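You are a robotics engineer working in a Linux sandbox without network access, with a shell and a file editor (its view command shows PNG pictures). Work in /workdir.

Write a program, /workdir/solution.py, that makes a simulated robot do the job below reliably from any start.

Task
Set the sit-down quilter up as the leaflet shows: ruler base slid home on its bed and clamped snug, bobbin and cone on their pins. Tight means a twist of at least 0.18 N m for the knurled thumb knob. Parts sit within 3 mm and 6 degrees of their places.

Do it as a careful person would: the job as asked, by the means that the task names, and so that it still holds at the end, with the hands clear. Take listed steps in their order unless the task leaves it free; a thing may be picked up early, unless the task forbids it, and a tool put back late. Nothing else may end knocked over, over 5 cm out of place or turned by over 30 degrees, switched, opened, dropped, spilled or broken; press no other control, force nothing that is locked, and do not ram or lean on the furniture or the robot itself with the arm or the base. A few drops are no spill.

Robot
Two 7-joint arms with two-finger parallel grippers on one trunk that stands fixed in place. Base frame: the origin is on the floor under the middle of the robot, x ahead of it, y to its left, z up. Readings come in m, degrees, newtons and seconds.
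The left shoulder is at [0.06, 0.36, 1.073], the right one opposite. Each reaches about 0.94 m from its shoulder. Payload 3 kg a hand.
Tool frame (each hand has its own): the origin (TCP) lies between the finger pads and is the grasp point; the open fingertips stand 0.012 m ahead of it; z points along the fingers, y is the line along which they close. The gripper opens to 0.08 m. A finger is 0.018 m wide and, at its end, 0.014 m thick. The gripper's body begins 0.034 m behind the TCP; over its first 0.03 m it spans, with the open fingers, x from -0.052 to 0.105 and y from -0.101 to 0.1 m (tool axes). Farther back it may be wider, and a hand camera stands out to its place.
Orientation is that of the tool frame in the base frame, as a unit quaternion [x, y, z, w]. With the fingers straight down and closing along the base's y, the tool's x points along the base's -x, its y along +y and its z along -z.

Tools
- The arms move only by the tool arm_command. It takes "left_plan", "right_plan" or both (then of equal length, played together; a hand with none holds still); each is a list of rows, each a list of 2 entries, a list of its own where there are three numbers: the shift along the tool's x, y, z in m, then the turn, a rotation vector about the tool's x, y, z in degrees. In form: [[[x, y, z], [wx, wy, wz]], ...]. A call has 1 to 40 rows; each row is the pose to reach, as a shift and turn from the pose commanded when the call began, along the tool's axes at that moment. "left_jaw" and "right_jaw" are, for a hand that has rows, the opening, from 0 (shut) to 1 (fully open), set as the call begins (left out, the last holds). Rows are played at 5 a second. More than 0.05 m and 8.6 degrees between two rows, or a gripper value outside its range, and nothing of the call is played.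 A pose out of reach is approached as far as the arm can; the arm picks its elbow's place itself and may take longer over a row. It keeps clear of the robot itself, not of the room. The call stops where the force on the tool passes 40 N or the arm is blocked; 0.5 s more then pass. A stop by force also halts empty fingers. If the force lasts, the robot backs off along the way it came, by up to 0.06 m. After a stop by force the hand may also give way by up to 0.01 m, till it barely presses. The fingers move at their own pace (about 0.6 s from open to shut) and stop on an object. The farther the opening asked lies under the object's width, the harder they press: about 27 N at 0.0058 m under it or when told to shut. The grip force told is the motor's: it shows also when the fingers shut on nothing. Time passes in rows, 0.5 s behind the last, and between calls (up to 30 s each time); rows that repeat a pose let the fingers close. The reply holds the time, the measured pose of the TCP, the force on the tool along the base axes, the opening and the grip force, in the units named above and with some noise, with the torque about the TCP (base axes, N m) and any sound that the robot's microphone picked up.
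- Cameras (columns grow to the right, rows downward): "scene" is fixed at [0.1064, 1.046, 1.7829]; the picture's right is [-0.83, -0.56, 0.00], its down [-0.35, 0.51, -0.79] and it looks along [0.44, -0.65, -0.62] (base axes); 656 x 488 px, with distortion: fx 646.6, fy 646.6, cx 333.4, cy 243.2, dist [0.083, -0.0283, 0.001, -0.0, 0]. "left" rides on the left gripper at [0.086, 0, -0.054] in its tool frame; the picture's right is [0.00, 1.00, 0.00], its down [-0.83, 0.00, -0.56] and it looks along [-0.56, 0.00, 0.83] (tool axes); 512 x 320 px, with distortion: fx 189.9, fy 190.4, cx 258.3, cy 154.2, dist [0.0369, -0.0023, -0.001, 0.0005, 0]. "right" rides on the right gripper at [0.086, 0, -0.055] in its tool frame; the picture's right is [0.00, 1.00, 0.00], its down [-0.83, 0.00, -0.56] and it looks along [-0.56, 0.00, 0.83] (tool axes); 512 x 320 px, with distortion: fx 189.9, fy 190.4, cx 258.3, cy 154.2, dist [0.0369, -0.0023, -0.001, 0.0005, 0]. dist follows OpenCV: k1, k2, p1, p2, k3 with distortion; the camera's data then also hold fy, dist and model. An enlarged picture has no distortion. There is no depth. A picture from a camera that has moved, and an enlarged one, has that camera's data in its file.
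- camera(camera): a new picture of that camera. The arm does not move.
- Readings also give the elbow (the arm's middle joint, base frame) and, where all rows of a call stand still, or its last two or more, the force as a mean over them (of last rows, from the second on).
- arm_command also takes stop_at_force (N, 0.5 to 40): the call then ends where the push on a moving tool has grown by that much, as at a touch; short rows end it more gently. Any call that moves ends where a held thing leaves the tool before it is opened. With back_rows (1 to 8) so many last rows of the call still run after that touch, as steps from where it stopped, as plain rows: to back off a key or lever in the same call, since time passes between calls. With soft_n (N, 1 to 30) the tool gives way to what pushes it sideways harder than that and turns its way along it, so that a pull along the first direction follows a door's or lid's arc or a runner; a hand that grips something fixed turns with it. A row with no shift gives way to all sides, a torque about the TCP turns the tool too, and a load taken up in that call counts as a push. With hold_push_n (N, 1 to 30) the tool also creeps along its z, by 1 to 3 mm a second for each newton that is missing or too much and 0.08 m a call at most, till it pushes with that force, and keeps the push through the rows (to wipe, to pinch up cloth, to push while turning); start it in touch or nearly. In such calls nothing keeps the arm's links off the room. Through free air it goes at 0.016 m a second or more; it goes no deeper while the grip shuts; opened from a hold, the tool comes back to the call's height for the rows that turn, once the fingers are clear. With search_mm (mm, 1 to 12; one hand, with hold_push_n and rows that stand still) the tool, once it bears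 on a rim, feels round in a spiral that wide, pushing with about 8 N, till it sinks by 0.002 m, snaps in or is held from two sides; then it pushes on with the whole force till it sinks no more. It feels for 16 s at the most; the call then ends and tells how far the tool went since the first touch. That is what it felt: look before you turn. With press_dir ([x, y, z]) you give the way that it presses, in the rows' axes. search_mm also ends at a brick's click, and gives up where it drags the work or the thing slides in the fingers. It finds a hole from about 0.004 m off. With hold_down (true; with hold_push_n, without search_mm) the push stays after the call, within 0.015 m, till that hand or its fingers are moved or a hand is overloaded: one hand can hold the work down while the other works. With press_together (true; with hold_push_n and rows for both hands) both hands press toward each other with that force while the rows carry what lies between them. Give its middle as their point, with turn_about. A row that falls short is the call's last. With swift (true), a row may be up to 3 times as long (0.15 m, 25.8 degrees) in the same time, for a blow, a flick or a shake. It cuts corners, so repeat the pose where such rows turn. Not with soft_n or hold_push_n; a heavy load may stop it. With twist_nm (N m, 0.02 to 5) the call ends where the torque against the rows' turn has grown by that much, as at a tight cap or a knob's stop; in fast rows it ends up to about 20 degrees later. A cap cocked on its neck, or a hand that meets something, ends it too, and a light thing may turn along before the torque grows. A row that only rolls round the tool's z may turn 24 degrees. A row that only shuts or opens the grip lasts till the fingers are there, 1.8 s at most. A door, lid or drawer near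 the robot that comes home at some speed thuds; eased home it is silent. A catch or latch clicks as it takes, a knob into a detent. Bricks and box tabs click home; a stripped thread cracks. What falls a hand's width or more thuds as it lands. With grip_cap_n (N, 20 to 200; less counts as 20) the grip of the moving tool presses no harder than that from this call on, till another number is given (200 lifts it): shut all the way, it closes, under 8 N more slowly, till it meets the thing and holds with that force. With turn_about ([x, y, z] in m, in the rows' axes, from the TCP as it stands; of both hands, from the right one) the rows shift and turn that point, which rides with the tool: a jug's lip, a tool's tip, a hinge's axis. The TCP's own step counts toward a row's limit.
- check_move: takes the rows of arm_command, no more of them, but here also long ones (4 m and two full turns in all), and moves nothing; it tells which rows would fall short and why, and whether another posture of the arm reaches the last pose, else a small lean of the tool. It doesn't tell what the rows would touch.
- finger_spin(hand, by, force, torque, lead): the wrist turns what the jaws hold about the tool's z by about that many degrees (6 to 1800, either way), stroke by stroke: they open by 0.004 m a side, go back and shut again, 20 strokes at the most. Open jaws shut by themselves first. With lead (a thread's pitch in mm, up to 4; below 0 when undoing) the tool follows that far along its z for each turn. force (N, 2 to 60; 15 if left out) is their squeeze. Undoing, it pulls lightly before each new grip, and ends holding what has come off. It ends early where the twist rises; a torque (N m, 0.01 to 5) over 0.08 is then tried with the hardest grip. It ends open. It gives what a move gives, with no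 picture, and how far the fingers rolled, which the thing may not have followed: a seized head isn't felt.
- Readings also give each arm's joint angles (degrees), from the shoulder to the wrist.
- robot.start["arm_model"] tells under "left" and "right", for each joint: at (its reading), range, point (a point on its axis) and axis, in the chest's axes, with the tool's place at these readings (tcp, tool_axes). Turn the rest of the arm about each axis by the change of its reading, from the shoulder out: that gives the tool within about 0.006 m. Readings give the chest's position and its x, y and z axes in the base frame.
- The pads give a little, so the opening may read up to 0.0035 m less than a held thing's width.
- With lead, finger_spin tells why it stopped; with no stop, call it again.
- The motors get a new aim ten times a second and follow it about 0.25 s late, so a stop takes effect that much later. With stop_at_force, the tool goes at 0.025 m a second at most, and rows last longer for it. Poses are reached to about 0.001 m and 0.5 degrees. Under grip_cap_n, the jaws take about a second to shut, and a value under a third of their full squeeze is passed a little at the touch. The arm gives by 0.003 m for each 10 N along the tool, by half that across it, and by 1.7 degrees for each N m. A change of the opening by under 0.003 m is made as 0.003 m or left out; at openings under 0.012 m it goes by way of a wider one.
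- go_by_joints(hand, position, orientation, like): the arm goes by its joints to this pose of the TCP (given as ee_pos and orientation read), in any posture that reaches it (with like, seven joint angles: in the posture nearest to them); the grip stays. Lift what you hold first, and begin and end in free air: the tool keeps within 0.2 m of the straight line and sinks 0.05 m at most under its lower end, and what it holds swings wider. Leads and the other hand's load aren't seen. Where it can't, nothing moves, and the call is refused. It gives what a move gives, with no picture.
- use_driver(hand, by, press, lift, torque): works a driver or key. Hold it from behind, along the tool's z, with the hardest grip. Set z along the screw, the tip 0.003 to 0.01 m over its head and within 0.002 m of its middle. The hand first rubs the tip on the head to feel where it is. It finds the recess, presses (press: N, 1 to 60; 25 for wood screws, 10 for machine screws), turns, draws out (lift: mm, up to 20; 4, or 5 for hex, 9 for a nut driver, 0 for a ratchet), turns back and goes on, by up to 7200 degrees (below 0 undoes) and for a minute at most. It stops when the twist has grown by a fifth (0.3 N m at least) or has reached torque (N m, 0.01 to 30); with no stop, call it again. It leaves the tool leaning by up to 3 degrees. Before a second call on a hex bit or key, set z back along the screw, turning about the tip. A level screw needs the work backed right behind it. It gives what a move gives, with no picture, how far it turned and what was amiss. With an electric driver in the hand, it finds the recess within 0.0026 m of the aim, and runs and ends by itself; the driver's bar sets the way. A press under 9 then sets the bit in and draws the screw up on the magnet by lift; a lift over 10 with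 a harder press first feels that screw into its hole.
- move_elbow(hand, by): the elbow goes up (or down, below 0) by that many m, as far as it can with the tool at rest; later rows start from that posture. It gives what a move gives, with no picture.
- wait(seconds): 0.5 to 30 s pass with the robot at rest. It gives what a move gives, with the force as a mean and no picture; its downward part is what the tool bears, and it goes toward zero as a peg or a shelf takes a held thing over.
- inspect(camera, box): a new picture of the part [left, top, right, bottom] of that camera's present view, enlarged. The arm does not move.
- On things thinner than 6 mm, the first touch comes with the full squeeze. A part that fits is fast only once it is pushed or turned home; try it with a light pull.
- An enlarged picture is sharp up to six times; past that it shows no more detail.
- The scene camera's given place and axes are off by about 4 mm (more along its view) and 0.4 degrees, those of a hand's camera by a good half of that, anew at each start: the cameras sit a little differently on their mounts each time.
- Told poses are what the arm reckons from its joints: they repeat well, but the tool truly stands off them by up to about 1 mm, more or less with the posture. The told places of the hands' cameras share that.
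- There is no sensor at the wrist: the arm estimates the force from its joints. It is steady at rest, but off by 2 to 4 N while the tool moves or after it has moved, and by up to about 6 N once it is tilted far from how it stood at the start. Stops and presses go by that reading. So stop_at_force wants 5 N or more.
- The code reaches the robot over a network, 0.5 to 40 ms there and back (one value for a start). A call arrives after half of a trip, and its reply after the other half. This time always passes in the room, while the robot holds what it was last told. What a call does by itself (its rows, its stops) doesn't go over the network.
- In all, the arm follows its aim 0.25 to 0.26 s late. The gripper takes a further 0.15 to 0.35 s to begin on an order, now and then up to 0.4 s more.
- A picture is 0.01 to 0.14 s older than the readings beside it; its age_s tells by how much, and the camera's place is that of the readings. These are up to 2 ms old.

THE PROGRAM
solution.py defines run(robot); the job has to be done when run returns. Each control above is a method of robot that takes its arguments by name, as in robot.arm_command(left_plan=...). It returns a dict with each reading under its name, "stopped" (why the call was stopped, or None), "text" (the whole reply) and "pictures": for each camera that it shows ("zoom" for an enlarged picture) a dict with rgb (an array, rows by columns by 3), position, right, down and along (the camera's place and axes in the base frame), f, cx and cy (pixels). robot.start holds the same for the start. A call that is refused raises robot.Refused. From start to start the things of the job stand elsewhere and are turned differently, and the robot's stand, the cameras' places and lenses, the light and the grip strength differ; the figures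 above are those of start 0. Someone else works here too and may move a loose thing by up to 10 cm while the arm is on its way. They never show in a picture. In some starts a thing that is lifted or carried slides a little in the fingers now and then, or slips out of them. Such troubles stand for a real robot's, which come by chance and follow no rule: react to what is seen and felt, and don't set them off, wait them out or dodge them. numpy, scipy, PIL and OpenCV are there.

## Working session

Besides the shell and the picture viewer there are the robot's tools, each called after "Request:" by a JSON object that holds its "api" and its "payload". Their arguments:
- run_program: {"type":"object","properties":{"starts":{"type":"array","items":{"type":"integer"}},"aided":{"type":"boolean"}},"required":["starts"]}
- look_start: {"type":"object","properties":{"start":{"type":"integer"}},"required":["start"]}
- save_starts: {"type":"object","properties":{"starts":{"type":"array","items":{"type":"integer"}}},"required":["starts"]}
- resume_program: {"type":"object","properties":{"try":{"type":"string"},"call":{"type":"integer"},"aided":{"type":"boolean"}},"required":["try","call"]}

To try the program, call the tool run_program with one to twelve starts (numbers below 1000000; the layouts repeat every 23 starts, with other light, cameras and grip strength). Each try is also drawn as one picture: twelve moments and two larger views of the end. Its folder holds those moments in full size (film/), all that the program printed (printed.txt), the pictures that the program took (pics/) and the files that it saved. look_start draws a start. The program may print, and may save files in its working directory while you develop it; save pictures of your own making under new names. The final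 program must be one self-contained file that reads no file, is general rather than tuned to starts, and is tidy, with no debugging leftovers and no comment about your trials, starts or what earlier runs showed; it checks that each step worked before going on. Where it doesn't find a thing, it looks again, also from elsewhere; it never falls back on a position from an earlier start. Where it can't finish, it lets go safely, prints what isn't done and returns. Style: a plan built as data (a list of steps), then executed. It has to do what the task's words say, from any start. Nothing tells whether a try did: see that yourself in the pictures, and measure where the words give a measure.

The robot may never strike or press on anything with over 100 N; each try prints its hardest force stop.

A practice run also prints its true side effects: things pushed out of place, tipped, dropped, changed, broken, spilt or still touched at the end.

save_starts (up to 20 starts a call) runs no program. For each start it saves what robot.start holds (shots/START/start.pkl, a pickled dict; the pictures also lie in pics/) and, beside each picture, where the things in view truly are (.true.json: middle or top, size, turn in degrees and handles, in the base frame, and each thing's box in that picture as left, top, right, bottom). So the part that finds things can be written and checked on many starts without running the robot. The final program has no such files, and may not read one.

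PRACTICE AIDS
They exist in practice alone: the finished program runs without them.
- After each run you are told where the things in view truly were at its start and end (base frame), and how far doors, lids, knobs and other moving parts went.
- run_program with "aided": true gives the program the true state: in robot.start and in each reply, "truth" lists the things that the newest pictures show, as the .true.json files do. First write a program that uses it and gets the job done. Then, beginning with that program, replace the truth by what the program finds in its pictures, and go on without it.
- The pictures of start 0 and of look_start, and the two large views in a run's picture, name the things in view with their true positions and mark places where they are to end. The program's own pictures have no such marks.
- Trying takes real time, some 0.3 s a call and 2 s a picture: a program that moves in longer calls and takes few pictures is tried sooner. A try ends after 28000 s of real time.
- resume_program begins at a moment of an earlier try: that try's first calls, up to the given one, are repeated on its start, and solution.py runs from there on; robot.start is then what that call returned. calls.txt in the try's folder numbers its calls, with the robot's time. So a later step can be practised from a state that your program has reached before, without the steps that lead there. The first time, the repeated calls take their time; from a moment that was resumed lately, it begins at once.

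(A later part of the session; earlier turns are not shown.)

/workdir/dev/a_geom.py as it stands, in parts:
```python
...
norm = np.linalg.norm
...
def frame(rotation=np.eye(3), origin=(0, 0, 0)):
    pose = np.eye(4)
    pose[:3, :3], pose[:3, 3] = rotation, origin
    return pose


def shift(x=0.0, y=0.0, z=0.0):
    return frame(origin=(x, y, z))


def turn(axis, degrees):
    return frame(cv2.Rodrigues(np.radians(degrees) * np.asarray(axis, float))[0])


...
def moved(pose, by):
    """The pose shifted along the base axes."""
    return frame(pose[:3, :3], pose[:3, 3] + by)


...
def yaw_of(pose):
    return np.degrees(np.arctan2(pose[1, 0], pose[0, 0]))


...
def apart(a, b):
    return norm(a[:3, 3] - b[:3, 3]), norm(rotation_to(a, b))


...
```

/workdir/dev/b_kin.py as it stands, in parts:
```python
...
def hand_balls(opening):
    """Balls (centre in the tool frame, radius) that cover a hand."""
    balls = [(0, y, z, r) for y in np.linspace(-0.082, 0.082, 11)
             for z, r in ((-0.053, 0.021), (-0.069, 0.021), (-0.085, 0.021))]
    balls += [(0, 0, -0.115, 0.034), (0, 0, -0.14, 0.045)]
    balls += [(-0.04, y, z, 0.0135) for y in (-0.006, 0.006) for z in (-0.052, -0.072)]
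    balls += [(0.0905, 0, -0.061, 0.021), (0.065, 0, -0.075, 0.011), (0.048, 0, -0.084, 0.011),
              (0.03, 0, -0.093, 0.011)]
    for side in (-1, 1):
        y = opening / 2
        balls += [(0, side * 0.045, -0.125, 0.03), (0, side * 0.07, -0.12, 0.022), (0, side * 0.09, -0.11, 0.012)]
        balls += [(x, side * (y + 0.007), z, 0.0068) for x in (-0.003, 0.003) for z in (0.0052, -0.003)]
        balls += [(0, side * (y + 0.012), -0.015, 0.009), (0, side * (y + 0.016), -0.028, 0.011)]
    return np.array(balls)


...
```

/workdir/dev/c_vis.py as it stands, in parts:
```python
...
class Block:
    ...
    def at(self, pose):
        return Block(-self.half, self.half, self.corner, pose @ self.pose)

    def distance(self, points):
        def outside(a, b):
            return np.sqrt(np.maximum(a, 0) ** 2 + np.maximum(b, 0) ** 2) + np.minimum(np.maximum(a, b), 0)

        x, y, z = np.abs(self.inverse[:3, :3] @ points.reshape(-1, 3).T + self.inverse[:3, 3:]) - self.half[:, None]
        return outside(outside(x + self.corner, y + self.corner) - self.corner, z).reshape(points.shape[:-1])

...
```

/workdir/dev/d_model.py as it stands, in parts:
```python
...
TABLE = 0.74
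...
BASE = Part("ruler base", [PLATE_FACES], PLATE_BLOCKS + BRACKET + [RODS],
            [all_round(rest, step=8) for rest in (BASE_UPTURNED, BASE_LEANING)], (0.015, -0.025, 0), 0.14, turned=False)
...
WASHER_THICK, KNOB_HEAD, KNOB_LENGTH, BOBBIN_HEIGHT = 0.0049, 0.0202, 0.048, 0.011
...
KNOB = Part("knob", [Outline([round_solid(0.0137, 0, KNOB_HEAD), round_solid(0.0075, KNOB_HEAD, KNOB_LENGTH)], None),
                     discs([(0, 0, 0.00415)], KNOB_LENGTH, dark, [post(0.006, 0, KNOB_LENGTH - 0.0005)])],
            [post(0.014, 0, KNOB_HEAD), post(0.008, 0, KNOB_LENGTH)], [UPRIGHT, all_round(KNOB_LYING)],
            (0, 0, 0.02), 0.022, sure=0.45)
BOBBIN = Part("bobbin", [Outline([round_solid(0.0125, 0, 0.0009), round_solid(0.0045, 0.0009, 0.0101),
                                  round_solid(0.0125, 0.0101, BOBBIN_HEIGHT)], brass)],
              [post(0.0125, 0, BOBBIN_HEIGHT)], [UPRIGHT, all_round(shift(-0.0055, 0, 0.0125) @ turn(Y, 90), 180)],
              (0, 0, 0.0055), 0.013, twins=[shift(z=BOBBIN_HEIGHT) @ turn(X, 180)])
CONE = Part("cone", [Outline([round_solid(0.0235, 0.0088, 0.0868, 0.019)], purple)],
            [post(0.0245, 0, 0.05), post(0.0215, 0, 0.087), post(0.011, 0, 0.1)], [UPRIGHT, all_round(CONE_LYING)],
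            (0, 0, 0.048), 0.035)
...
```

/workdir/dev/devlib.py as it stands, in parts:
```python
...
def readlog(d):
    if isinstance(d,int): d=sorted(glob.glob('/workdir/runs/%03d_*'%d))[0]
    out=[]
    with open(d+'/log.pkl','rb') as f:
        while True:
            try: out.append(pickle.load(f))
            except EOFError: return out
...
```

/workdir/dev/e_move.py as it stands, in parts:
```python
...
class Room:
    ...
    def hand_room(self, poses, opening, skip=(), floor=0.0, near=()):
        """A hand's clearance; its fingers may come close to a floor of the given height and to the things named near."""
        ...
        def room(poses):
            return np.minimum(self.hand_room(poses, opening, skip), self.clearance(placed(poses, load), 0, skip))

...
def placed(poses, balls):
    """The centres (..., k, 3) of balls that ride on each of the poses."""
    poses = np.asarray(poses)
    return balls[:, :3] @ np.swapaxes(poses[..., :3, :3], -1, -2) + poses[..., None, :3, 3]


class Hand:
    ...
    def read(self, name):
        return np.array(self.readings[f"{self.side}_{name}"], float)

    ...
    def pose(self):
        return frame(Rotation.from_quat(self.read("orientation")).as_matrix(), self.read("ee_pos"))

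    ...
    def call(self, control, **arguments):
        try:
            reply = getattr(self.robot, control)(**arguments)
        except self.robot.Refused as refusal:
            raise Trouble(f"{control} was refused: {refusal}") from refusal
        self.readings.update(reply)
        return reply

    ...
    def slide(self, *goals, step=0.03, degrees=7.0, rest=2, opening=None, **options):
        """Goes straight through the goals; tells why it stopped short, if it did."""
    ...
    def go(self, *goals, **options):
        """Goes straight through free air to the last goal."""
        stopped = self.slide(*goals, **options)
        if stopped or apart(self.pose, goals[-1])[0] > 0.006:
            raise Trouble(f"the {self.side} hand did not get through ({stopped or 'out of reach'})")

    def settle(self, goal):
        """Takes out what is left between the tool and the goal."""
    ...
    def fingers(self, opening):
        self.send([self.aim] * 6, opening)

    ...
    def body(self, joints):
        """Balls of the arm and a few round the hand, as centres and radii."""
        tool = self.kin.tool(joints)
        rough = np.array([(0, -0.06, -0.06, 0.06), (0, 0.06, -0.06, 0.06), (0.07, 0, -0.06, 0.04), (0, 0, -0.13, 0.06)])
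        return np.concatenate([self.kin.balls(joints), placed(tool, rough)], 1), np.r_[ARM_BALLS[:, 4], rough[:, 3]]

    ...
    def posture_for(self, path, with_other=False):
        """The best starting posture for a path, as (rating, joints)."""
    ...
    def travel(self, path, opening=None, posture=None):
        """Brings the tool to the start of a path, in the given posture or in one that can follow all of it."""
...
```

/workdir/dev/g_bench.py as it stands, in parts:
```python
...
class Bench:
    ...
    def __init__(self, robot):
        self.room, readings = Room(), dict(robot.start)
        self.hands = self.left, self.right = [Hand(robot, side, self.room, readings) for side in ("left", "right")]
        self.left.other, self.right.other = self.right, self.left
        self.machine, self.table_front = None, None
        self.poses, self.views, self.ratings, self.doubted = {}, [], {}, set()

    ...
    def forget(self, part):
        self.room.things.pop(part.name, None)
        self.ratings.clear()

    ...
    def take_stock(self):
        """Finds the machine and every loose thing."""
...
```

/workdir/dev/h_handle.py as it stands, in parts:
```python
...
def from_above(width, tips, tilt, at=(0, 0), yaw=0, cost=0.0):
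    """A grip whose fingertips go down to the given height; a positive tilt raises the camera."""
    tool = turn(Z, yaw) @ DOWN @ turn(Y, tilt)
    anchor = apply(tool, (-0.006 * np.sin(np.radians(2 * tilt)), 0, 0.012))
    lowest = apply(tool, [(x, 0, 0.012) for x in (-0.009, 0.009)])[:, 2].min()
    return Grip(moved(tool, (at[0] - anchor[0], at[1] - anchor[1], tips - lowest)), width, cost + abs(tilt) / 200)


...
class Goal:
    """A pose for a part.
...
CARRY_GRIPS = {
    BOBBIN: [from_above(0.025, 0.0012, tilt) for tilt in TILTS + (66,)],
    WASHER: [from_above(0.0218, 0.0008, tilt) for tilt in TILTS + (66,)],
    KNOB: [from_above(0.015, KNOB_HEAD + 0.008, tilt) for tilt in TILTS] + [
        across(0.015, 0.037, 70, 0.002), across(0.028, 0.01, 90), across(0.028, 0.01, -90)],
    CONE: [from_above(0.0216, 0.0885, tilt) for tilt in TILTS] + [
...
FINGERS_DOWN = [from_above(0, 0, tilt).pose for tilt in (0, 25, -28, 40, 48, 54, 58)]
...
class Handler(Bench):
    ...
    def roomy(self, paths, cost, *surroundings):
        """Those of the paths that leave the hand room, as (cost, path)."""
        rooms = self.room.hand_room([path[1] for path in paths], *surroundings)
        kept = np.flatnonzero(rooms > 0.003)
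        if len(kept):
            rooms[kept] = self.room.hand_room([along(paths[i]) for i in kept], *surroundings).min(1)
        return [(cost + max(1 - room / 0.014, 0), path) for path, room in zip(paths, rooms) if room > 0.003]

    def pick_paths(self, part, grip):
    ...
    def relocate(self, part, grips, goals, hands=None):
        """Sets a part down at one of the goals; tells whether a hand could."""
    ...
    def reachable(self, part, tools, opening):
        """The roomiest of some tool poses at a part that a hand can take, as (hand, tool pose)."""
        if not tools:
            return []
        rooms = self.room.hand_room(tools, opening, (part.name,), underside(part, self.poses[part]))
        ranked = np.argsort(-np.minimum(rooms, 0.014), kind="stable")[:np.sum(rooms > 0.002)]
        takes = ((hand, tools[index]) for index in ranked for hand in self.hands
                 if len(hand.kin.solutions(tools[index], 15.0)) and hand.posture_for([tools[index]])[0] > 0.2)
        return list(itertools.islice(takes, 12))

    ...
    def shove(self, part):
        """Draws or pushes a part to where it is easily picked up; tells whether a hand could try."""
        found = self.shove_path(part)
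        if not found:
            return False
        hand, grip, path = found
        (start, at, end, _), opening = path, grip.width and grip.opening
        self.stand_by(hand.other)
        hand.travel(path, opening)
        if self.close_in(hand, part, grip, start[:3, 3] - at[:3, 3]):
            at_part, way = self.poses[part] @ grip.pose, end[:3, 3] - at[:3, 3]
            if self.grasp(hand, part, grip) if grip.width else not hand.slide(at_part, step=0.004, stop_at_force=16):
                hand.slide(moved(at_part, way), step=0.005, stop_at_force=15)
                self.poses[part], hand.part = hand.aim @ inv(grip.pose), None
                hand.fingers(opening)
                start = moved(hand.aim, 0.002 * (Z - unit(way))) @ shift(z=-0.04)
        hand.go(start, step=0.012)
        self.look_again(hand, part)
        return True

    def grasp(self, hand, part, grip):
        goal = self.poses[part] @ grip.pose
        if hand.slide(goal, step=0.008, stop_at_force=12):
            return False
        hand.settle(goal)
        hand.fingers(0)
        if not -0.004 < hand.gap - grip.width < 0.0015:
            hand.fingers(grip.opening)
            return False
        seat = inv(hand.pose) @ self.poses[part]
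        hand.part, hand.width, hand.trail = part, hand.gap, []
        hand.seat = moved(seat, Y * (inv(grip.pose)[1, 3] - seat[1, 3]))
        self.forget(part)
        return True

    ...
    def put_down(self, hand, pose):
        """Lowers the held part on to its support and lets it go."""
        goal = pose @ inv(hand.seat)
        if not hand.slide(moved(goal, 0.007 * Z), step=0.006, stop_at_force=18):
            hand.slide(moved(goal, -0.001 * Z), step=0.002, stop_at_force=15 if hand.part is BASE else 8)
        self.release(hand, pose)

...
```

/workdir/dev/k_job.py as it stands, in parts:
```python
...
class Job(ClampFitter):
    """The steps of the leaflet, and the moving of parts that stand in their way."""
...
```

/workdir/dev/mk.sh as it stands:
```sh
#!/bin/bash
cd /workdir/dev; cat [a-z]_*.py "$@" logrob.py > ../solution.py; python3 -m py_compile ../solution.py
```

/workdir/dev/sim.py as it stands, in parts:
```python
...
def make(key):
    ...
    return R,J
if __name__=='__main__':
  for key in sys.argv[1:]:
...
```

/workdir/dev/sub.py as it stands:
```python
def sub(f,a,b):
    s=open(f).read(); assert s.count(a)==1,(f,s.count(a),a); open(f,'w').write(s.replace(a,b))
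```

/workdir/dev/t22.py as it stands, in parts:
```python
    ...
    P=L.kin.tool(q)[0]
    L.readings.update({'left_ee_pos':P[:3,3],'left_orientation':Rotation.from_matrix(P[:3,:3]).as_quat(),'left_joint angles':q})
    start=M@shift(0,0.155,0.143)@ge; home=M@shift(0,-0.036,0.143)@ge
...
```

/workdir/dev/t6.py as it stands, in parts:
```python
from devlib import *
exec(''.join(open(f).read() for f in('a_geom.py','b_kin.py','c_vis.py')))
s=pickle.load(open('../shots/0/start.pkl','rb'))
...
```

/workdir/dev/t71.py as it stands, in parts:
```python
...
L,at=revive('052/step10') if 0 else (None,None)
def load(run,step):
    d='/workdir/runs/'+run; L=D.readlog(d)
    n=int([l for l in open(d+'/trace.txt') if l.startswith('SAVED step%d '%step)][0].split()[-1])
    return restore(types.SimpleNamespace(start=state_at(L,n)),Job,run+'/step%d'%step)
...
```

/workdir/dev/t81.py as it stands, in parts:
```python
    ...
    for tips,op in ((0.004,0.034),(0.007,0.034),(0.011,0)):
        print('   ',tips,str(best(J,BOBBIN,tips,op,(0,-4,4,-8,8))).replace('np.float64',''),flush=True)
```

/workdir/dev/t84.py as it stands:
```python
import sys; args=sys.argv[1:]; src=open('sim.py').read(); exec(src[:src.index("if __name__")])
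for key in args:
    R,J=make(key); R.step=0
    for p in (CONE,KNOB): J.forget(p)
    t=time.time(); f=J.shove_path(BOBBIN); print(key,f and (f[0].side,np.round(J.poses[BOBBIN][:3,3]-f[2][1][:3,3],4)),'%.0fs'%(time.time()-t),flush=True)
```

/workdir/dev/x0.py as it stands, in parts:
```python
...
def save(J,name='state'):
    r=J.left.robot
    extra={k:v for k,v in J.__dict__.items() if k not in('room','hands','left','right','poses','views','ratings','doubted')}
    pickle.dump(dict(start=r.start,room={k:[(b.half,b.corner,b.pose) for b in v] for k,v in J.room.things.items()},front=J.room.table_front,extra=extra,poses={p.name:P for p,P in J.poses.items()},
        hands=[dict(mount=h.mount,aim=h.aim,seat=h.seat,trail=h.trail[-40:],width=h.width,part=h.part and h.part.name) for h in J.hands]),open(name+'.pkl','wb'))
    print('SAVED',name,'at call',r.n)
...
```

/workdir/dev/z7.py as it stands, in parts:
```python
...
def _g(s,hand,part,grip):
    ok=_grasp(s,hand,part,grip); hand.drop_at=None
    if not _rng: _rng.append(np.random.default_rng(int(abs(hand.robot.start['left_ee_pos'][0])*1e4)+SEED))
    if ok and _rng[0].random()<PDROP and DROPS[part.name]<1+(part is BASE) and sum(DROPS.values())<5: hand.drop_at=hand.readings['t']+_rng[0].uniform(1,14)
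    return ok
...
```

View /workdir/runs/056_start26/film.png

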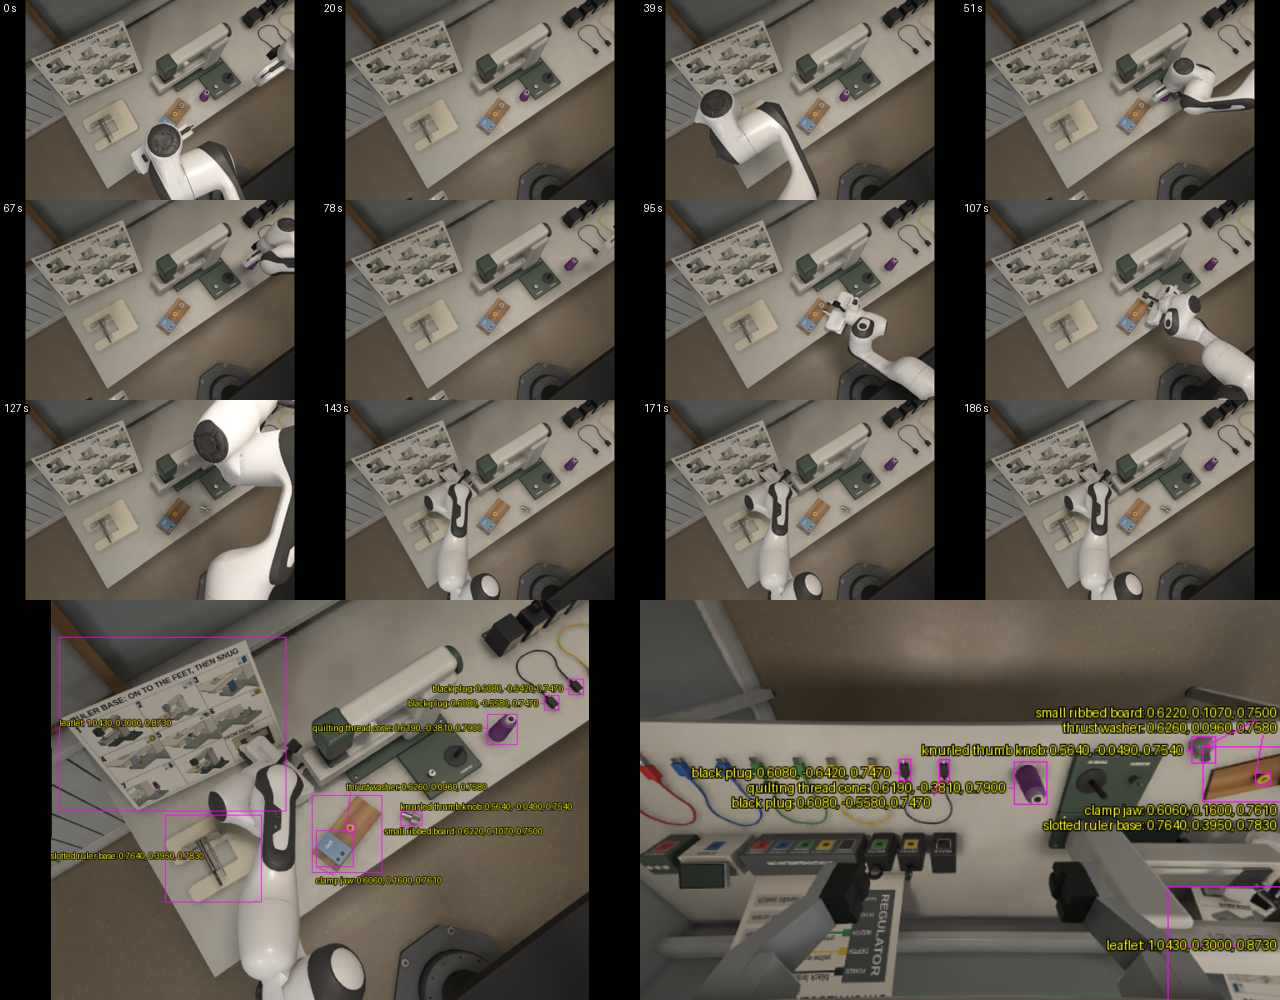

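```bash
cd /workdir/dev; sed -n 205,220p ../runs/056_start33/trace.txt | cut -c1-230; cat t71.py; cat > t89.py <<'E'
exec(open('t71.py').read())
run='056_start26'; L=D.readlog('/workdir/runs/'+run); J=load(run,1)
for i in (117,119,127,135,143,151,159,167):
    r=L[i][2]; P=frame(Rotation.from_quat(r['left_orientation']).as_matrix(),r['left_ee_pos'])
    b=hand_balls(0.036); c=placed(P,b); out=[]
    for name,blocks in J.room.things.items():
        if name=='bobbin': continue
        for k,bl in enumerate(blocks):
            d=bl.distance(c)-b[:,3]; j=d.argmin()
            if d[j]<0.008: out.append((name,k,round(d[j]*1000,1),np.round(b[j,:3],3).tolist()))
    q=np.array(r['left_joint angles']); cc,rr=J.left.body(q)
    for name,blocks in J.room.things.items():
        for k,bl in enumerate(blocks):
            d=bl.distance(cc[0,3:17])-rr[3:17]; j=d.argmin()
            if d[j]<0.02: out.append(('ARM',name,k,round(d[j]*1000,1),j+3))
    print(i,np.round(P[:3,3],4),np.round(P[:3,2],2),str(out).replace('np.float64',''))
print(J.machine[:3,3],yaw_of(J.machine))
E
python3 t89.py
```

```text
[139] arm l5 t181 [0.6877,0.2156,0.7843] F[0.14,0.43,-1.34] M[0.08,-0.03,-0.11] g0.0515/27.1 q[10,41,3,104,-3,35,17]  
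  hold clamp jaw 0.98 [ 0.  -0.   0.1] [ 0.  0. -0.] 0.98 [ 0.  -0.   0.1] [ 0.1  0.1 -0. ]
[141] go_ l0 t182 [0.6876,0.2155,0.8011] F[1.4,-0.1,-2.3] M[0.16,0.13,-0.21] g0.0515/26.8 q[10,39,3,105,-3,36,17]  
[142] go_ l0 t183 [0.6515,0.189,0.8009] F[2.3,1.6,-0.7] M[-0.01,0.3,-0.09] g0.0515/26.8 q[13,35,3,112,-4,33,20]  
[143] go_ l0 t184 [0.6164,0.1629,0.8012] F[1.6,2.8,-0.8] M[-0.23,0.22,0.0] g0.0515/27.1 q[16,32,4,118,-4,30,23]  
[144] go_ l0 t184 [0.5796,0.1372,0.8013] F[1.0,2.7,-2.2] M[-0.19,0.08,-0.08] g0.0515/26.8 q[21,29,2,123,-2,28,24]  
[145] go_ l0 t185 [0.5798,0.1368,0.7689] F[-0.4,2.0,-1.5] M[-0.15,-0.13,0.0] g0.0515/27.5 q[21,34,2,122,-2,24,25]  
[146] arm l3 t186 [0.5799,0.1369,0.7684] F[-0.35,1.91,-1.68] M[-0.12,-0.13,0.03] g0.0515/27.2 q[21,34,2,122,-2,24,25]  
  hold clamp jaw 0.97 [-0.2 -0.3 -0.1] [ 0.1  0.1 -0.1] 0.98 [-0.4 -0.4  0. ] [ 0.1 -0.  -0.2]
[148] arm l4 t188 [0.5798,0.1371,0.7601] F[-0.46,1.5,-1.99] M[-0.05,-0.17,-0.16] g0.0515/27.5 q[21,35,2,122,-2,24,25] {'stop_at_force': 18} 
[149] arm l7 t189 [0.5802,0.1368,0.7524] F[1.2,0.1,-0.7] M[-0.01,0.04,-0.04] g0.0515/27.0 q[21,36,2,121,-2,23,25] {'stop_at_force': 8} STOP stopped in row 6 (left hand): the force on the tool passed its limit at 40 N (the readings
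       ['stopped in row 6 (left hand): the force on the tool passed its limit at 40 N (the readings are from after the stop); the commanded pose is now the measured one']
[150] arm l6 t192 [0.5803,0.1368,0.7524] F[1.3,0.08,0.1] M[0.01,0.07,-0.06] g0.0635/0.2 q[21,36,2,121,-2,23,25] {'left_jaw': 0.794} 
[151] arm l6 t193 [0.5805,0.1369,0.7926] F[0.36,-0.16,-1.71] M[0.12,0.04,-0.08] g0.0635/0.1 q[21,30,2,123,-2,27,24]  
  confirm clamp jaw 1.0 0.99 [-0.1 -0.5 -0.8] [ 0.1 -0.1 -0.1]
plan clamp jaw left 0.65 1 [[-0.17, 0.0, -0.98], [0.98, -0.0, -0.17]]
exec(open('g.py').read())
import cProfile,pstats,time
L,at=revive('052/step10') if 0 else (None,None)
def load(run,step):
    d='/workdir/runs/'+run; L=D.readlog(d)
    n=int([l for l in open(d+'/trace.txt') if l.startswith('SAVED step%d '%step)][0].split()[-1])
    return restore(types.SimpleNamespace(start=state_at(L,n)),Job,run+'/step%d'%step)
def VJ(J,L,i):
    h=J.left if L[i][1]['camera']=='left' else J.right; p=L[i][2]['pictures']['zoom']
    tool=moved(camera_pose(p)@inv(NOMINAL_MOUNT),-h.bias); h.readings.update(L[i][2])
    return View(p,tool@h.mount,[b.at(tool) for b in h.finger_blocks()])
117 [0.8518 0.0855 0.7665] [ 0.18 -0.79 -0.59] [('machine', 0, (4.0), [0.09, 0.0, -0.061])]
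119 [0.8523 0.0668 0.7592] [ 0.18 -0.79 -0.58] [('table', 0, (2.9), [-0.04, 0.006, -0.052]), ('machine', 0, (3.6), [0.09, 0.0, -0.061])]
127 [0.8519 0.068  0.76  ] [ 0.18 -0.79 -0.58] [('table', 0, (3.9), [-0.04, 0.006, -0.052]), ('machine', 0, (3.9), [0.09, 0.0, -0.061])]
135 [0.8519 0.069  0.7618] [ 0.17 -0.79 -0.58] [('table', 0, (5.8), [-0.04, 0.006, -0.052]), ('machine', 0, (4.2), [0.09, 0.0, -0.061])]
143 [0.8526 0.071  0.7615] [ 0.19 -0.79 -0.59] [('table', 0, (5.9), [-0.04, 0.006, -0.052]), ('machine', 0, (4.5), [0.09, 0.0, -0.061])]
151 [0.8511 0.0698 0.7623] [ 0.18 -0.79 -0.58] [('table', 0, (6.4), [-0.04, 0.006, -0.052]), ('machine', 0, (2.5), [0.09, 0.0, -0.061])]
159 [0.8521 0.0732 0.7632] [ 0.18 -0.79 -0.59] [('table', 0, (7.9), [-0.04, 0.006, -0.052]), ('machine', 0, (5.2), [0.09, 0.0, -0.061])]
167 [0.8515 0.0713 0.7619] [ 0.18 -0.79 -0.59] [('table', 0, (6.5), [-0.04, 0.006, -0.052]), ('machine', 0, (4.5), [0.09, 0.0, -0.061])]
[0.78   0.1087 0.74  ] -0.10388669061241841
```

```bash
cd /workdir/dev; cat > /tmp/e.py <<'E'
from sub import sub
sub('g_bench.py','''self.poses, self.views, self.ratings, self.doubted = {}, [], {}, set()''','''self.poses, self.views, self.ratings, self.doubted, self.barred = {}, [], {}, set(), []''')
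sub('h_handle.py','''        return [(cost + max(1 - room / 0.014, 0), path) for path, room in zip(paths, rooms) if room > 0.003]
''','''        return [(cost + max(1 - room / 0.014, 0) + self.is_barred(path[1]), path)
                for path, room in zip(paths, rooms) if room > 0.003]

    def is_barred(self, tool):
        """Whether a hand has been of no avail at nearly this pose."""
        return any(np.less(apart(tool, other), (0.006, 10)).all() for other in self.barred)
''')
sub('h_handle.py','''        takes = ((hand, tools[index]) for index in ranked for hand in self.hands
''','''        takes = ((hand, tools[index]) for index in ranked if not self.is_barred(tools[index]) for hand in self.hands
''')
sub('h_handle.py','''            at_part, way = self.poses[part] @ grip.pose, end[:3, 3] - at[:3, 3]
''','''            at_part, way = self.poses[part] @ grip.pose, end[:3, 3] - at[:3, 3]
            self.barred.append(at_part)
''')
sub('h_handle.py','''        if hand.slide(goal, step=0.008, stop_at_force=12):
            return False
''','''        if hand.slide(goal, step=0.008, stop_at_force=12):
            self.barred.append(goal)
            return False
''')
sub('h_handle.py','step=0.002, stop_at_force=15 if hand.part is BASE','step=0.0012, stop_at_force=15 if hand.part is BASE')
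sub('b_kin.py','''    balls += [(0.0905, 0, -0.061, 0.021), (0.065''','''    balls += [(0.082, y, -0.072, 0.012) for y in (-0.011, 0.011)]
    balls += [(0.0905, 0, -0.061, 0.021), (0.065''')
sub('x0.py',"'ratings','doubted')","'ratings','doubted','barred')")
E
PYTHONPATH=. python3 /tmp/e.py; python3 t84.py 3 7 8 10; python3 t89.py | cut -c1-200 | head -4; cat > t90.py <<'E'
import sys; args=sys.argv[1:]; src=open('sim.py').read(); exec(src[:src.index("if __name__")])
R,J=make(args[0]); R.step=0
for p in (CONE,KNOB): J.forget(p)
for f,o in ((J.pinches,0.036),(J.presses,0)):
    for h,t in J.reachable(BOBBIN,f(BOBBIN),o): print(f.__name__,h.side,np.round(J.room.hand_room([t],o,('bobbin',),TABLE)*1000,1),np.round(h.posture_for([t])[0],2),np.round(t[:3,1:3].T,2).tolist(),np.round(t[:3,3],3))
E
python3 t90.py 3
```

```text
3 None 1s
drag bobbin left pinch 0.66 [0.   0.04 0.  ] [[-0.79, -0.61, -0.07], [0.49, -0.56, -0.67]]
7 ('left', array([ 0.0038, -0.0032, -0.0217])) 1s
drag bobbin left pinch 0.21 [0.   0.04 0.  ] [[-0.87, -0.5, 0.0], [0.4, -0.7, -0.59]]
8 ('left', array([ 0.0032, -0.0055, -0.0213])) 1s
drag bobbin right push 0.29 [-0.   -0.08  0.  ] [[0.98, -0.1, 0.14], [0.17, 0.73, -0.66]]
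10 ('right', array([-0.0083,  0.0058, -0.0241])) 5s
117 [0.8518 0.0855 0.7665] [ 0.18 -0.79 -0.59] [('machine', 0, (-0.2), [0.082, 0.011, -0.072])]
119 [0.8523 0.0668 0.7592] [ 0.18 -0.79 -0.58] [('table', 0, (2.9), [-0.04, 0.006, -0.052]), ('machine', 0, (-0.5), [0.082, 0.011, -0.072])]
127 [0.8519 0.068  0.76  ] [ 0.18 -0.79 -0.58] [('table', 0, (3.9), [-0.04, 0.006, -0.052]), ('machine', 0, (-0.2), [0.082, 0.011, -0.072])]
135 [0.8519 0.069  0.7618] [ 0.17 -0.79 -0.58] [('table', 0, (5.8), [-0.04, 0.006, -0.052]), ('machine', 0, (0.0), [0.082, 0.011, -0.072])]
```

```bash
cd /workdir/dev; cat > t90.py <<'E'
import sys; args=sys.argv[1:]; src=open('sim.py').read(); exec(src[:src.index("if __name__")])
for key in args:
  R,J=make(key); R.step=0
  for p in (CONE,KNOB): J.forget(p)
  pose=J.poses[BOBBIN]; middle=shift(*pose[:2,3],TABLE+0.008)
  for o in (0,0.03,0.05,0.08):
    tools=[middle@turn(Z,yaw)@turn(X,roll)@shift(y=(o/2+0.011)*np.sign(roll))@tool for roll in (-8,8,-12,12) for tool in FINGERS_DOWN[1:] for yaw in range(0,360,4)]
    T=J.reachable(BOBBIN,tools,o)
    print(key,o,len(T),[(h.side[0],float(np.round(J.room.hand_room([t],o,('bobbin',),TABLE)[0]*1000,1)),float(np.round(h.posture_for([t])[0],2)),np.round(t[:3,2],2).tolist()) for h,t in T[:3]])
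E
python3 t90.py 3 7 8 10 r22 r34 r35
```

```text
3 0 0 []
3 0.03 5 [('l', 4.8, 0.7, [0.33, -0.78, -0.52]), ('l', 4.8, 0.51, [0.39, -0.76, -0.52]), ('l', 4.8, 0.67, [0.31, -0.8, -0.52])]
3 0.05 5 [('l', 7.0, 0.49, [0.42, -0.75, -0.52]), ('l', 5.9, 0.6, [0.37, -0.77, -0.52]), ('l', 4.7, 0.6, [0.39, -0.76, -0.52])]
3 0.08 2 [('l', 2.8, 0.25, [0.52, -0.68, -0.52]), ('l', 2.1, 0.2, [0.42, -0.75, -0.52])]
7 0 12 [('l', 12.6, 1.0, [0.6, -0.45, -0.66]), ('r', 12.6, 1.0, [0.6, -0.45, -0.66]), ('l', 12.0, 1.0, [0.63, -0.42, -0.65])]
7 0.03 12 [('l', 13.4, 1.0, [0.24, -0.71, -0.66]), ('l', 12.0, 1.0, [0.51, 0.55, -0.66]), ('r', 12.0, 1.0, [0.51, 0.55, -0.66])]
7 0.05 12 [('l', 13.0, 1.0, [0.52, 0.55, -0.65]), ('r', 13.0, 1.0, [0.52, 0.55, -0.65]), ('l', 13.0, 1.0, [0.02, -0.82, -0.57])]
7 0.08 12 [('l', 14.8, 1.0, [0.35, -0.55, -0.76]), ('r', 14.8, 1.0, [0.35, -0.55, -0.76]), ('l', 18.6, 1.0, [0.39, -0.52, -0.76])]
8 0 12 [('r', 9.3, 1.0, [0.46, 0.16, -0.87]), ('l', 8.8, 0.86, [0.6, -0.45, -0.66]), ('r', 8.8, 1.0, [0.6, -0.45, -0.66])]
8 0.03 12 [('r', 16.3, 1.0, [0.45, 0.19, -0.87]), ('r', 15.0, 1.0, [0.44, 0.25, -0.86]), ('r', 12.0, 1.0, [0.46, 0.16, -0.87])]
8 0.05 12 [('r', 15.8, 1.0, [0.45, 0.19, -0.87]), ('r', 17.1, 1.0, [0.43, 0.22, -0.87]), ('r', 14.8, 1.0, [0.44, 0.25, -0.86])]
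8 0.08 12 [('r', 15.5, 1.0, [0.22, 0.38, -0.9]), ('r', 15.5, 1.0, [0.19, 0.4, -0.9]), ('r', 15.6, 1.0, [0.16, 0.41, -0.9])]
10 0 10 [('r', 5.5, 1.0, [0.17, 0.8, -0.58]), ('r', 5.4, 0.9, [0.22, 0.78, -0.58]), ('r', 4.3, 0.8, [0.28, 0.77, -0.58])]
10 0.03 12 [('r', 9.7, 0.4, [0.22, 0.72, -0.66]), ('r', 9.0, 0.47, [0.22, 0.72, -0.65]), ('r', 8.4, 0.7, [0.22, 0.78, -0.58])]
10 0.05 12 [('r', 8.4, 0.39, [0.27, 0.71, -0.65]), ('r', 8.3, 0.34, [0.27, 0.7, -0.66]), ('r', 7.6, 0.75, [0.28, 0.77, -0.58])]
10 0.08 12 [('r', 8.4, 0.34, [0.32, 0.68, -0.66]), ('r', 7.8, 0.25, [0.31, 0.69, -0.65]), ('r', 7.3, 0.28, [0.36, 0.66, -0.65])]
r22 0 0 []
r22 0.03 0 []
r22 0.05 0 []
r22 0.08 0 []
r34 0 12 [('l', 14.8, 0.78, [0.6, -0.45, -0.66]), ('l', 15.7, 0.67, [0.52, -0.41, -0.75]), ('l', 14.7, 1.0, [0.57, -0.5, -0.65])]
r34 0.03 12 [('l', 14.7, 0.7, [0.63, -0.42, -0.65]), ('l', 18.0, 0.67, [0.66, -0.37, -0.65]), ('l', 13.6, 0.77, [0.63, -0.41, -0.66])]
r34 0.05 12 [('l', 14.3, 1.0, [0.24, -0.71, -0.66]), ('l', 13.9, 0.67, [0.68, -0.32, -0.65]), ('l', 13.6, 0.85, [0.68, -0.31, -0.66])]
r34 0.08 12 [('l', 15.2, 1.0, [0.04, -0.75, -0.65]), ('l', 16.0, 1.0, [0.1, -0.75, -0.65]), ('l', 16.1, 1.0, [0.15, -0.74, -0.65])]
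r35 0 3 [('l', 3.6, 0.83, [0.06, -0.81, -0.58]), ('l', 2.7, 0.88, [0.07, -0.85, -0.52]), ('l', 2.7, 1.0, [0.13, -0.84, -0.52])]
r35 0.03 12 [('l', 9.0, 0.98, [0.38, -0.72, -0.58]), ('l', 7.9, 0.89, [0.43, -0.69, -0.58]), ('l', 6.4, 1.0, [0.33, -0.74, -0.58])]
r35 0.05 12 [('l', 10.1, 0.95, [0.42, -0.7, -0.57]), ('l', 9.1, 0.92, [0.43, -0.69, -0.58]), ('l', 9.1, 0.8, [0.46, -0.67, -0.57])]
r35 0.08 12 [('l', 10.8, 0.81, [0.61, -0.6, -0.52]), ('l', 9.2, 0.64, [0.65, -0.56, -0.52]), ('l', 8.3, 1.0, [0.57, -0.64, -0.52])]
```

```bash
cd /workdir/dev; cat > z8.py <<'E'
import os
def run(robot):
    J=Job(robot); J.take_stock()
    spot=J.machine@shift(-0.15,-0.45)
    J.relocate(BOBBIN,CARRY_GRIPS[BOBBIN],[Goal(spot)],[J.right]); H=J.right
    def truth():
        r=H.call('camera',camera='right')
        for t in r['truth']:
            if 'bobbin' in str(t.get('name',t)): return np.array(t.get('middle',t.get('centre')))
    V=[(t,r,o,a) for t in (58,54,40,25,0) for r,o,a in ((8,11,0),(8,11,30),(8,11,-30),(12,11,0),(12,11,90),(-8,-11,-30),(8,14,0),(8,8,0),(8,11,180))]
    k=0
    while True:
        try: os.close(os.open('/tmp/z8_lock%d'%k,os.O_CREAT|os.O_EXCL)); break
        except FileExistsError: k+=1
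    k=int(abs(robot.start['left_ee_pos'][0])*1e4)%1 + k
    print('LIST',k,os.getcwd()); V=V[k%3::3] if 0 else V[15*(k%3):15*(k%3)+15]
    first=True
    for tilt,roll,oy,az in V:
        p=J.poses[BOBBIN][:3,3] if first else truth(); way=0.035*turn(Z,270+az)[:3,0]
        def tool(p,dz): return shift(p[0],p[1],TABLE+BOBBIN_HEIGHT+dz)@turn(Z,265)@turn(X,roll)@shift(y=oy/1000+0.02*np.sign(roll))@from_above(0,0,tilt).pose
        g=lambda p,z:shift(p[0],p[1],TABLE+z)@turn(Z,265)@from_above(0,0.002,35).pose
        if first:
            H.travel([g(p,0.03),g(p,0)],0.04); p=truth(); first=False
        H.go(tool(p,0.03),tool(p,0.012),opening=0.04); H.settle(H.aim)
        H.slide(tool(p,-0.003),step=0.004); f0=H.read('mean force'); z0=H.pose[2,3]-tool(p,0)[2,3]
        H.slide(moved(tool(p,-0.003),way),step=0.005); f1=H.read('mean force'); z1=H.pose[2,3]-tool(p,0)[2,3]
        H.slide(moved(H.aim,0.03*Z),g(p,0.04),opening=0.045,rest=4)
        q=truth(); print('RESULT',tilt,roll,oy,az,np.round((q-p-way)*1000,1),f0,round(z0*1000,1),f1,round(z1*1000,1))
        if norm(q[:2]-spot[:2,3])>0.012:
            H.slide(g(q,0.03),g(q,0),step=0.01); H.fingers(0); H.slide(g(spot[:3,3],0.001),step=0.01); H.fingers(0.045); H.slide(g(spot[:3,3],0.03),step=0.01)
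E
rm -f /tmp/z8_lock*; ./mk.sh x0.py z8.py
```

```text
(no output)
```

Request:
{"api": "run_program", "payload": {"starts": [28,51,74], "aided": true}}

```text
start 28: the program ran to its end; ended at 353 s after 231 calls; force stops 0; side effects: none; picture: runs/057_start28/film.png
truly, at the start (base frame, m): slotted ruler base middle [0.701, 0.585, 0.783], turned 121.0 degrees; clamp jaw middle [0.624, 0.322, 0.761], turned -108.0 degrees; thrust washer middle [0.604, 0.258, 0.758], turned -108.0 degrees; brass bobbin middle [0.592, 0.121, 0.745], turned -121.0 degrees; quilting thread cone middle [0.837, -0.152, 0.79], turned 61.0 degrees; knurled thumb knob middle [0.588, 0.208, 0.772], turned -108.0 degrees
truly, at the end (base frame, m): slotted ruler base middle [0.701, 0.585, 0.783], turned 121.0 degrees; clamp jaw middle [0.624, 0.322, 0.761], turned -108.0 degrees; thrust washer middle [0.604, 0.258, 0.758], turned -108.0 degrees; brass bobbin middle [0.63, -0.143, 0.745], turned -120.0 degrees; quilting thread cone middle [0.837, -0.152, 0.79], turned 61.0 degrees; knurled thumb knob middle [0.588, 0.208, 0.772], turned -108.0 degrees; black lead middle [0.708, -0.4, 0.743]; small ribbed board middle [0.608, 0.269, 0.75], turned -108.0 degrees
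cpu 11 [231] arm r5 t353 [0.6294,-0.1451,0.7864] F[-2.54,0.66,-1.29] M[-0.04,-0.06,-0.29] g0.0449/0.3 q[-4,38,21,116,52,26,60]

start 51: the program ran to its end; ended at 356 s after 233 calls; force stops 3, the hardest at 40 N; side effects: none; picture: runs/057_start51/film.png
truly, at the start (base frame, m): slotted ruler base middle [0.701, 0.585, 0.783], turned 121.0 degrees; clamp jaw middle [0.624, 0.322, 0.761], turned -108.0 degrees; thrust washer middle [0.604, 0.258, 0.758], turned -108.0 degrees; brass bobbin middle [0.592, 0.121, 0.745], turned -121.0 degrees; quilting thread cone middle [0.837, -0.152, 0.79], turned 61.0 degrees; knurled thumb knob middle [0.588, 0.208, 0.772], turned -108.0 degrees
truly, at the end (base frame, m): slotted ruler base middle [0.701, 0.585, 0.783], turned 121.0 degrees; clamp jaw middle [0.624, 0.322, 0.761], turned -108.0 degrees; thrust washer middle [0.604, 0.258, 0.758], turned -108.0 degrees; brass bobbin middle [0.628, -0.144, 0.745], turned -140.0 degrees; quilting thread cone middle [0.837, -0.152, 0.79], turned 61.0 degrees; knurled thumb knob middle [0.588, 0.208, 0.772], turned -108.0 degrees; black plug middle [0.608, -0.358, 0.747], turned 90.0 degrees; black lead middle [0.708, -0.4, 0.743]; black plug middle [0.608, -0.442, 0.747], turned 90.0 degrees; yellow plug middle [0.606, -0.508, 0.747], turned 90.0 degrees; small ribbed board middle [0.608, 0.269, 0.75], turned -108.0 degrees
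cpu 10 [233] arm r5 t356 [0.6279,-0.1444,0.7861] F[0.47,-1.16,-0.41] M[0.12,0.12,0.01] g0.0455/0.0 q[-116,-55,126,114,98,68,48]

start 74: the program ran to its end; ended at 346 s after 229 calls; force stops 0; side effects: none; picture: runs/057_start74/film.png
truly, at the start (base frame, m): slotted ruler base middle [0.701, 0.585, 0.783], turned 121.0 degrees; clamp jaw middle [0.624, 0.322, 0.761], turned -108.0 degrees; thrust washer middle [0.604, 0.258, 0.758], turned -108.0 degrees; brass bobbin middle [0.592, 0.121, 0.745], turned -121.0 degrees; quilting thread cone middle [0.837, -0.152, 0.79], turned 61.0 degrees; knurled thumb knob middle [0.588, 0.208, 0.772], turned -108.0 degrees
truly, at the end (base frame, m): slotted ruler base middle [0.701, 0.585, 0.783], turned 121.0 degrees; clamp jaw middle [0.624, 0.322, 0.761], turned -108.0 degrees; thrust washer middle [0.604, 0.258, 0.758], turned -108.0 degrees; brass bobbin middle [0.629, -0.143, 0.745], turned -118.0 degrees; quilting thread cone middle [0.837, -0.152, 0.79], turned 61.0 degrees; knurled thumb knob middle [0.588, 0.208, 0.772], turned -108.0 degrees; black plug middle [0.608, -0.358, 0.747], turned 90.0 degrees; black lead middle [0.708, -0.4, 0.743]; black plug middle [0.608, -0.442, 0.747], turned 90.0 degrees; yellow plug middle [0.606, -0.508, 0.747], turned 90.0 degrees; small ribbed board middle [0.608, 0.269, 0.75], turned -108.0 degrees
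cpu 10 [229] arm r5 t346 [0.6284,-0.1451,0.7869] F[0.49,-1.15,-0.81] M[0.03,-0.16,-0.04] g0.0451/0.0 q[-1,37,19,116,55,27,58]
```

```bash
cd /workdir/dev; for d in ../runs/057*; do grep -E "LIST|RESULT|Error|Trouble|passed its" $d/trace.txt | cut -c1-130; done
```

```text
LIST 0 /workdir/runs/057_start28
RESULT 58 8 11 0 [0. 3. 0.] [-2.23  0.02  4.49] 0.0 [-1.85  3.05  4.74] 0.1
RESULT 58 8 11 30 [-1.5  3.3  0. ] [-4.19  0.79  4.73] 0.1 [-2.88  4.14  4.52] 0.1
RESULT 58 8 11 -30 [-0.5  0.3  0. ] [-1.15  1.99  5.02] -0.5 [-1.79  4.19  6.54] -0.3
RESULT 58 12 11 0 [-2.  1.  0.] [-2.4  -0.53  7.43] -0.1 [-3.27  5.1   6.71] -0.2
RESULT 58 12 11 90 [-4.  1.  0.] [-1.42  0.52  5.54] 0.2 [-5.56  0.03  6.9 ] -0.0
RESULT 58 -8 -11 -30 [0.5 2.3 0. ] [-3.94  0.43  4.39] 0.0 [-0.73  4.17  5.53] -0.1
RESULT 58 8 14 0 [0. 2. 0.] [-2.5  -0.35  6.5 ] -0.8 [-2.75  2.78  3.92] -0.3
RESULT 58 8 8 0 [1. 3. 0.] [-3.48 -0.61  6.97] 0.0 [-2.43  3.42  5.5 ] 0.5
RESULT 58 8 11 180 [-1. -2.  0.] [-1.78 -0.06  4.41] -0.2 [-0.8  -2.94  3.54] -0.7
RESULT 54 8 11 0 [1. 2. 0.] [-2.61  0.17  6.7 ] -0.0 [-1.72  3.22  5.28] 0.1
RESULT 54 8 11 30 [-1.5  3.3  0. ] [-2.92 -0.22  6.67] -0.1 [-2.52  5.64  6.09] -0.1
RESULT 54 8 11 -30 [0.5 1.3 0. ] [-1.65 -1.14  4.12] -0.0 [-1.38  2.1   4.69] 0.1
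RESULT 54 12 11 0 [-1.  0.  0.] [-1.54  1.15  5.86] -0.6 [-3.95  2.84  4.35] -0.2
RESULT 54 12 11 90 [-3.  0.  0.] [-1.83  0.35  5.54] 0.3 [-5.68 -0.27  6.52] -0.4
RESULT 54 -8 -11 -30 [2.5 1.3 0. ] [-3.83 -1.14  7.5 ] -0.4 [-1.    2.4   6.13] -0.5
LIST 2 /workdir/runs/057_start51
RESULT 25 12 11 0 [0. 2. 0.] [-0.88  1.17  6.51] 0.1 [-0.17  3.1   6.29] -0.0
RESULT 25 12 11 90 [-4.  0.  0.] [-1.03  0.43  6.46] 0.2 [-2.07 -0.89  7.27] -0.2
RESULT 25 -8 -11 -30 [2.5 2.3 0. ] [-1.18 -0.63  8.74] -0.3 [1.33 1.63 5.7 ] -0.3
RESULT 25 8 14 0 [2. 5. 0.] [ 1.46 -1.29  5.34] -0.1 [1.17 2.32 7.92] 0.1
RESULT 25 8 8 0 [1. 2. 0.] [0.95 1.17 8.29] 0.5 [1.22 2.96 7.5 ] 0.3
RESULT 25 8 11 180 [ 1. -4.  0.] [-0.81  1.01  6.91] -0.1 [ 0.51 -1.86  6.89] 0.1
RESULT 0 8 11 0 [2. 9. 0.] [-0.33  0.3   7.59] 0.6 [0.88 3.87 6.4 ] 0.2
RESULT 0 8 11 30 [-4.5  8.3  0. ] [-0.99  1.36  6.12] 0.2 [-1.28  3.5   6.9 ] 0.1
RESULT 0 8 11 -30 [4.5 4.3 0. ] [-2.3  -0.54  7.69] 0.2 [1.69 2.92 7.15] 0.1
RESULT 0 12 11 0 [2. 5. 0.] [0.06 0.67 6.32] 0.6 [0.58 3.72 8.97] 0.5
[174] arm r10 t260 [0.6861,-0.1444,0.7693] F[-1.3,1.0,0.1] M[-0.3,-0.03,0.04] g0.0403/0.0 q[-105,-74,117,101,81,51,74]  STOP stopp
       ['stopped in row 9 (right hand): the force on the tool passed its limit at 40 N (the readings are from after the stop); the
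RESULT 0 12 11 90 [-12.   0.   0.] [-2.89 -0.13  7.99] 0.6 [-2.89 -0.13  7.99] 0.1
RESULT 0 -8 -11 -30 [2.5 2.3 0. ] [-3.1  -2.65  5.37] 0.3 [1.7  3.89 7.82] -0.1
RESULT 0 8 14 0 [1. 5. 0.] [-0.21 -0.28  6.24] 0.2 [0.87 3.91 7.02] 0.1
[213] arm r10 t323 [0.6546,-0.1615,0.7674] F[-0.2,0.7,0.5] M[-0.08,0.14,0.11] g0.0403/0.2 q[-104,-70,118,107,79,51,72]  STOP stopp
       ['stopped in row 6 (right hand): the force on the tool passed its limit at 40 N (the readings are from after the stop); the
RESULT 0 8 8 0 [ 1. 19.  0.] [-2.32  0.58  8.09] 1.0 [-2.32  0.58  8.09] 0.6
RESULT 0 8 11 180 [ 3. -7.  0.] [-1.89 -0.15  7.91] 0.6 [-0.88 -3.81  8.91] 0.5
[229] arm r9 t348 [0.629,-0.114,0.7553] F[-2.66,-5.87,24.43] M[0.09,0.02,0.17] g0.0452/0.1 q[-116,-58,129,110,102,65,49]  STOP sto
       ['stopped in row 9 (right hand): the force on the tool passed its limit at 40 N (the readings are from after the stop); the
LIST 1 /workdir/runs/057_start74
RESULT 54 8 14 0 [1. 2. 0.] [ 0.02 -2.11  5.83] -0.9 [-0.39  1.77  5.55] -0.6
RESULT 54 8 8 0 [-1.  3.  0.] [-0.64 -2.44  6.66] 0.3 [-0.21  1.12  6.88] -0.1
RESULT 54 8 11 180 [ 1. -3.  0.] [-1.16 -3.46  7.92] -0.1 [ 0.05 -4.15  7.27] -0.1
RESULT 40 8 11 0 [1. 2. 0.] [-1.08 -1.33  7.94] -0.0 [1.01 1.11 6.13] -0.2
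RESULT 40 8 11 30 [-1.5  2.3  0. ] [-0.38 -1.31  6.65] -0.1 [-2.07  0.96  7.15] -0.1
RESULT 40 8 11 -30 [2.5 2.3 0. ] [-0.39 -3.12  6.95] -0.2 [1.14 1.42 5.59] -0.2
RESULT 40 12 11 0 [1. 3. 0.] [-0.31 -3.34  6.59] 0.0 [-0.65  1.89  6.44] 0.1
RESULT 40 12 11 90 [-5.  1.  0.] [-0.95 -2.14  7.53] 0.2 [-3.1  -1.02  8.1 ] -0.2
RESULT 40 -8 -11 -30 [0.5 1.3 0. ] [-1.39 -1.81  6.4 ] -0.2 [1.04 0.99 5.33] -0.4
RESULT 40 8 14 0 [0. 4. 0.] [-0.65 -2.    4.48] -0.9 [-0.21  1.48  5.43] -0.5
RESULT 40 8 8 0 [0. 4. 0.] [-0.88 -0.42  5.56] 0.4 [0.41 1.17 6.98] -0.0
RESULT 40 8 11 180 [ 2. -3.  0.] [-0.75 -0.88  6.11] -0.3 [ 1.19 -5.61  7.92] -0.3
RESULT 25 8 11 0 [0. 2. 0.] [ 0.45 -0.01  5.96] 0.0 [-0.43  3.27  6.95] 0.0
RESULT 25 8 11 30 [-2.5  5.3  0. ] [-1.98 -0.02  7.03] 0.0 [-0.67  3.06  7.03] -0.2
RESULT 25 8 11 -30 [1.5 1.3 0. ] [-1.63 -0.74  5.92] 0.2 [0.31 1.45 4.88] -0.1
```

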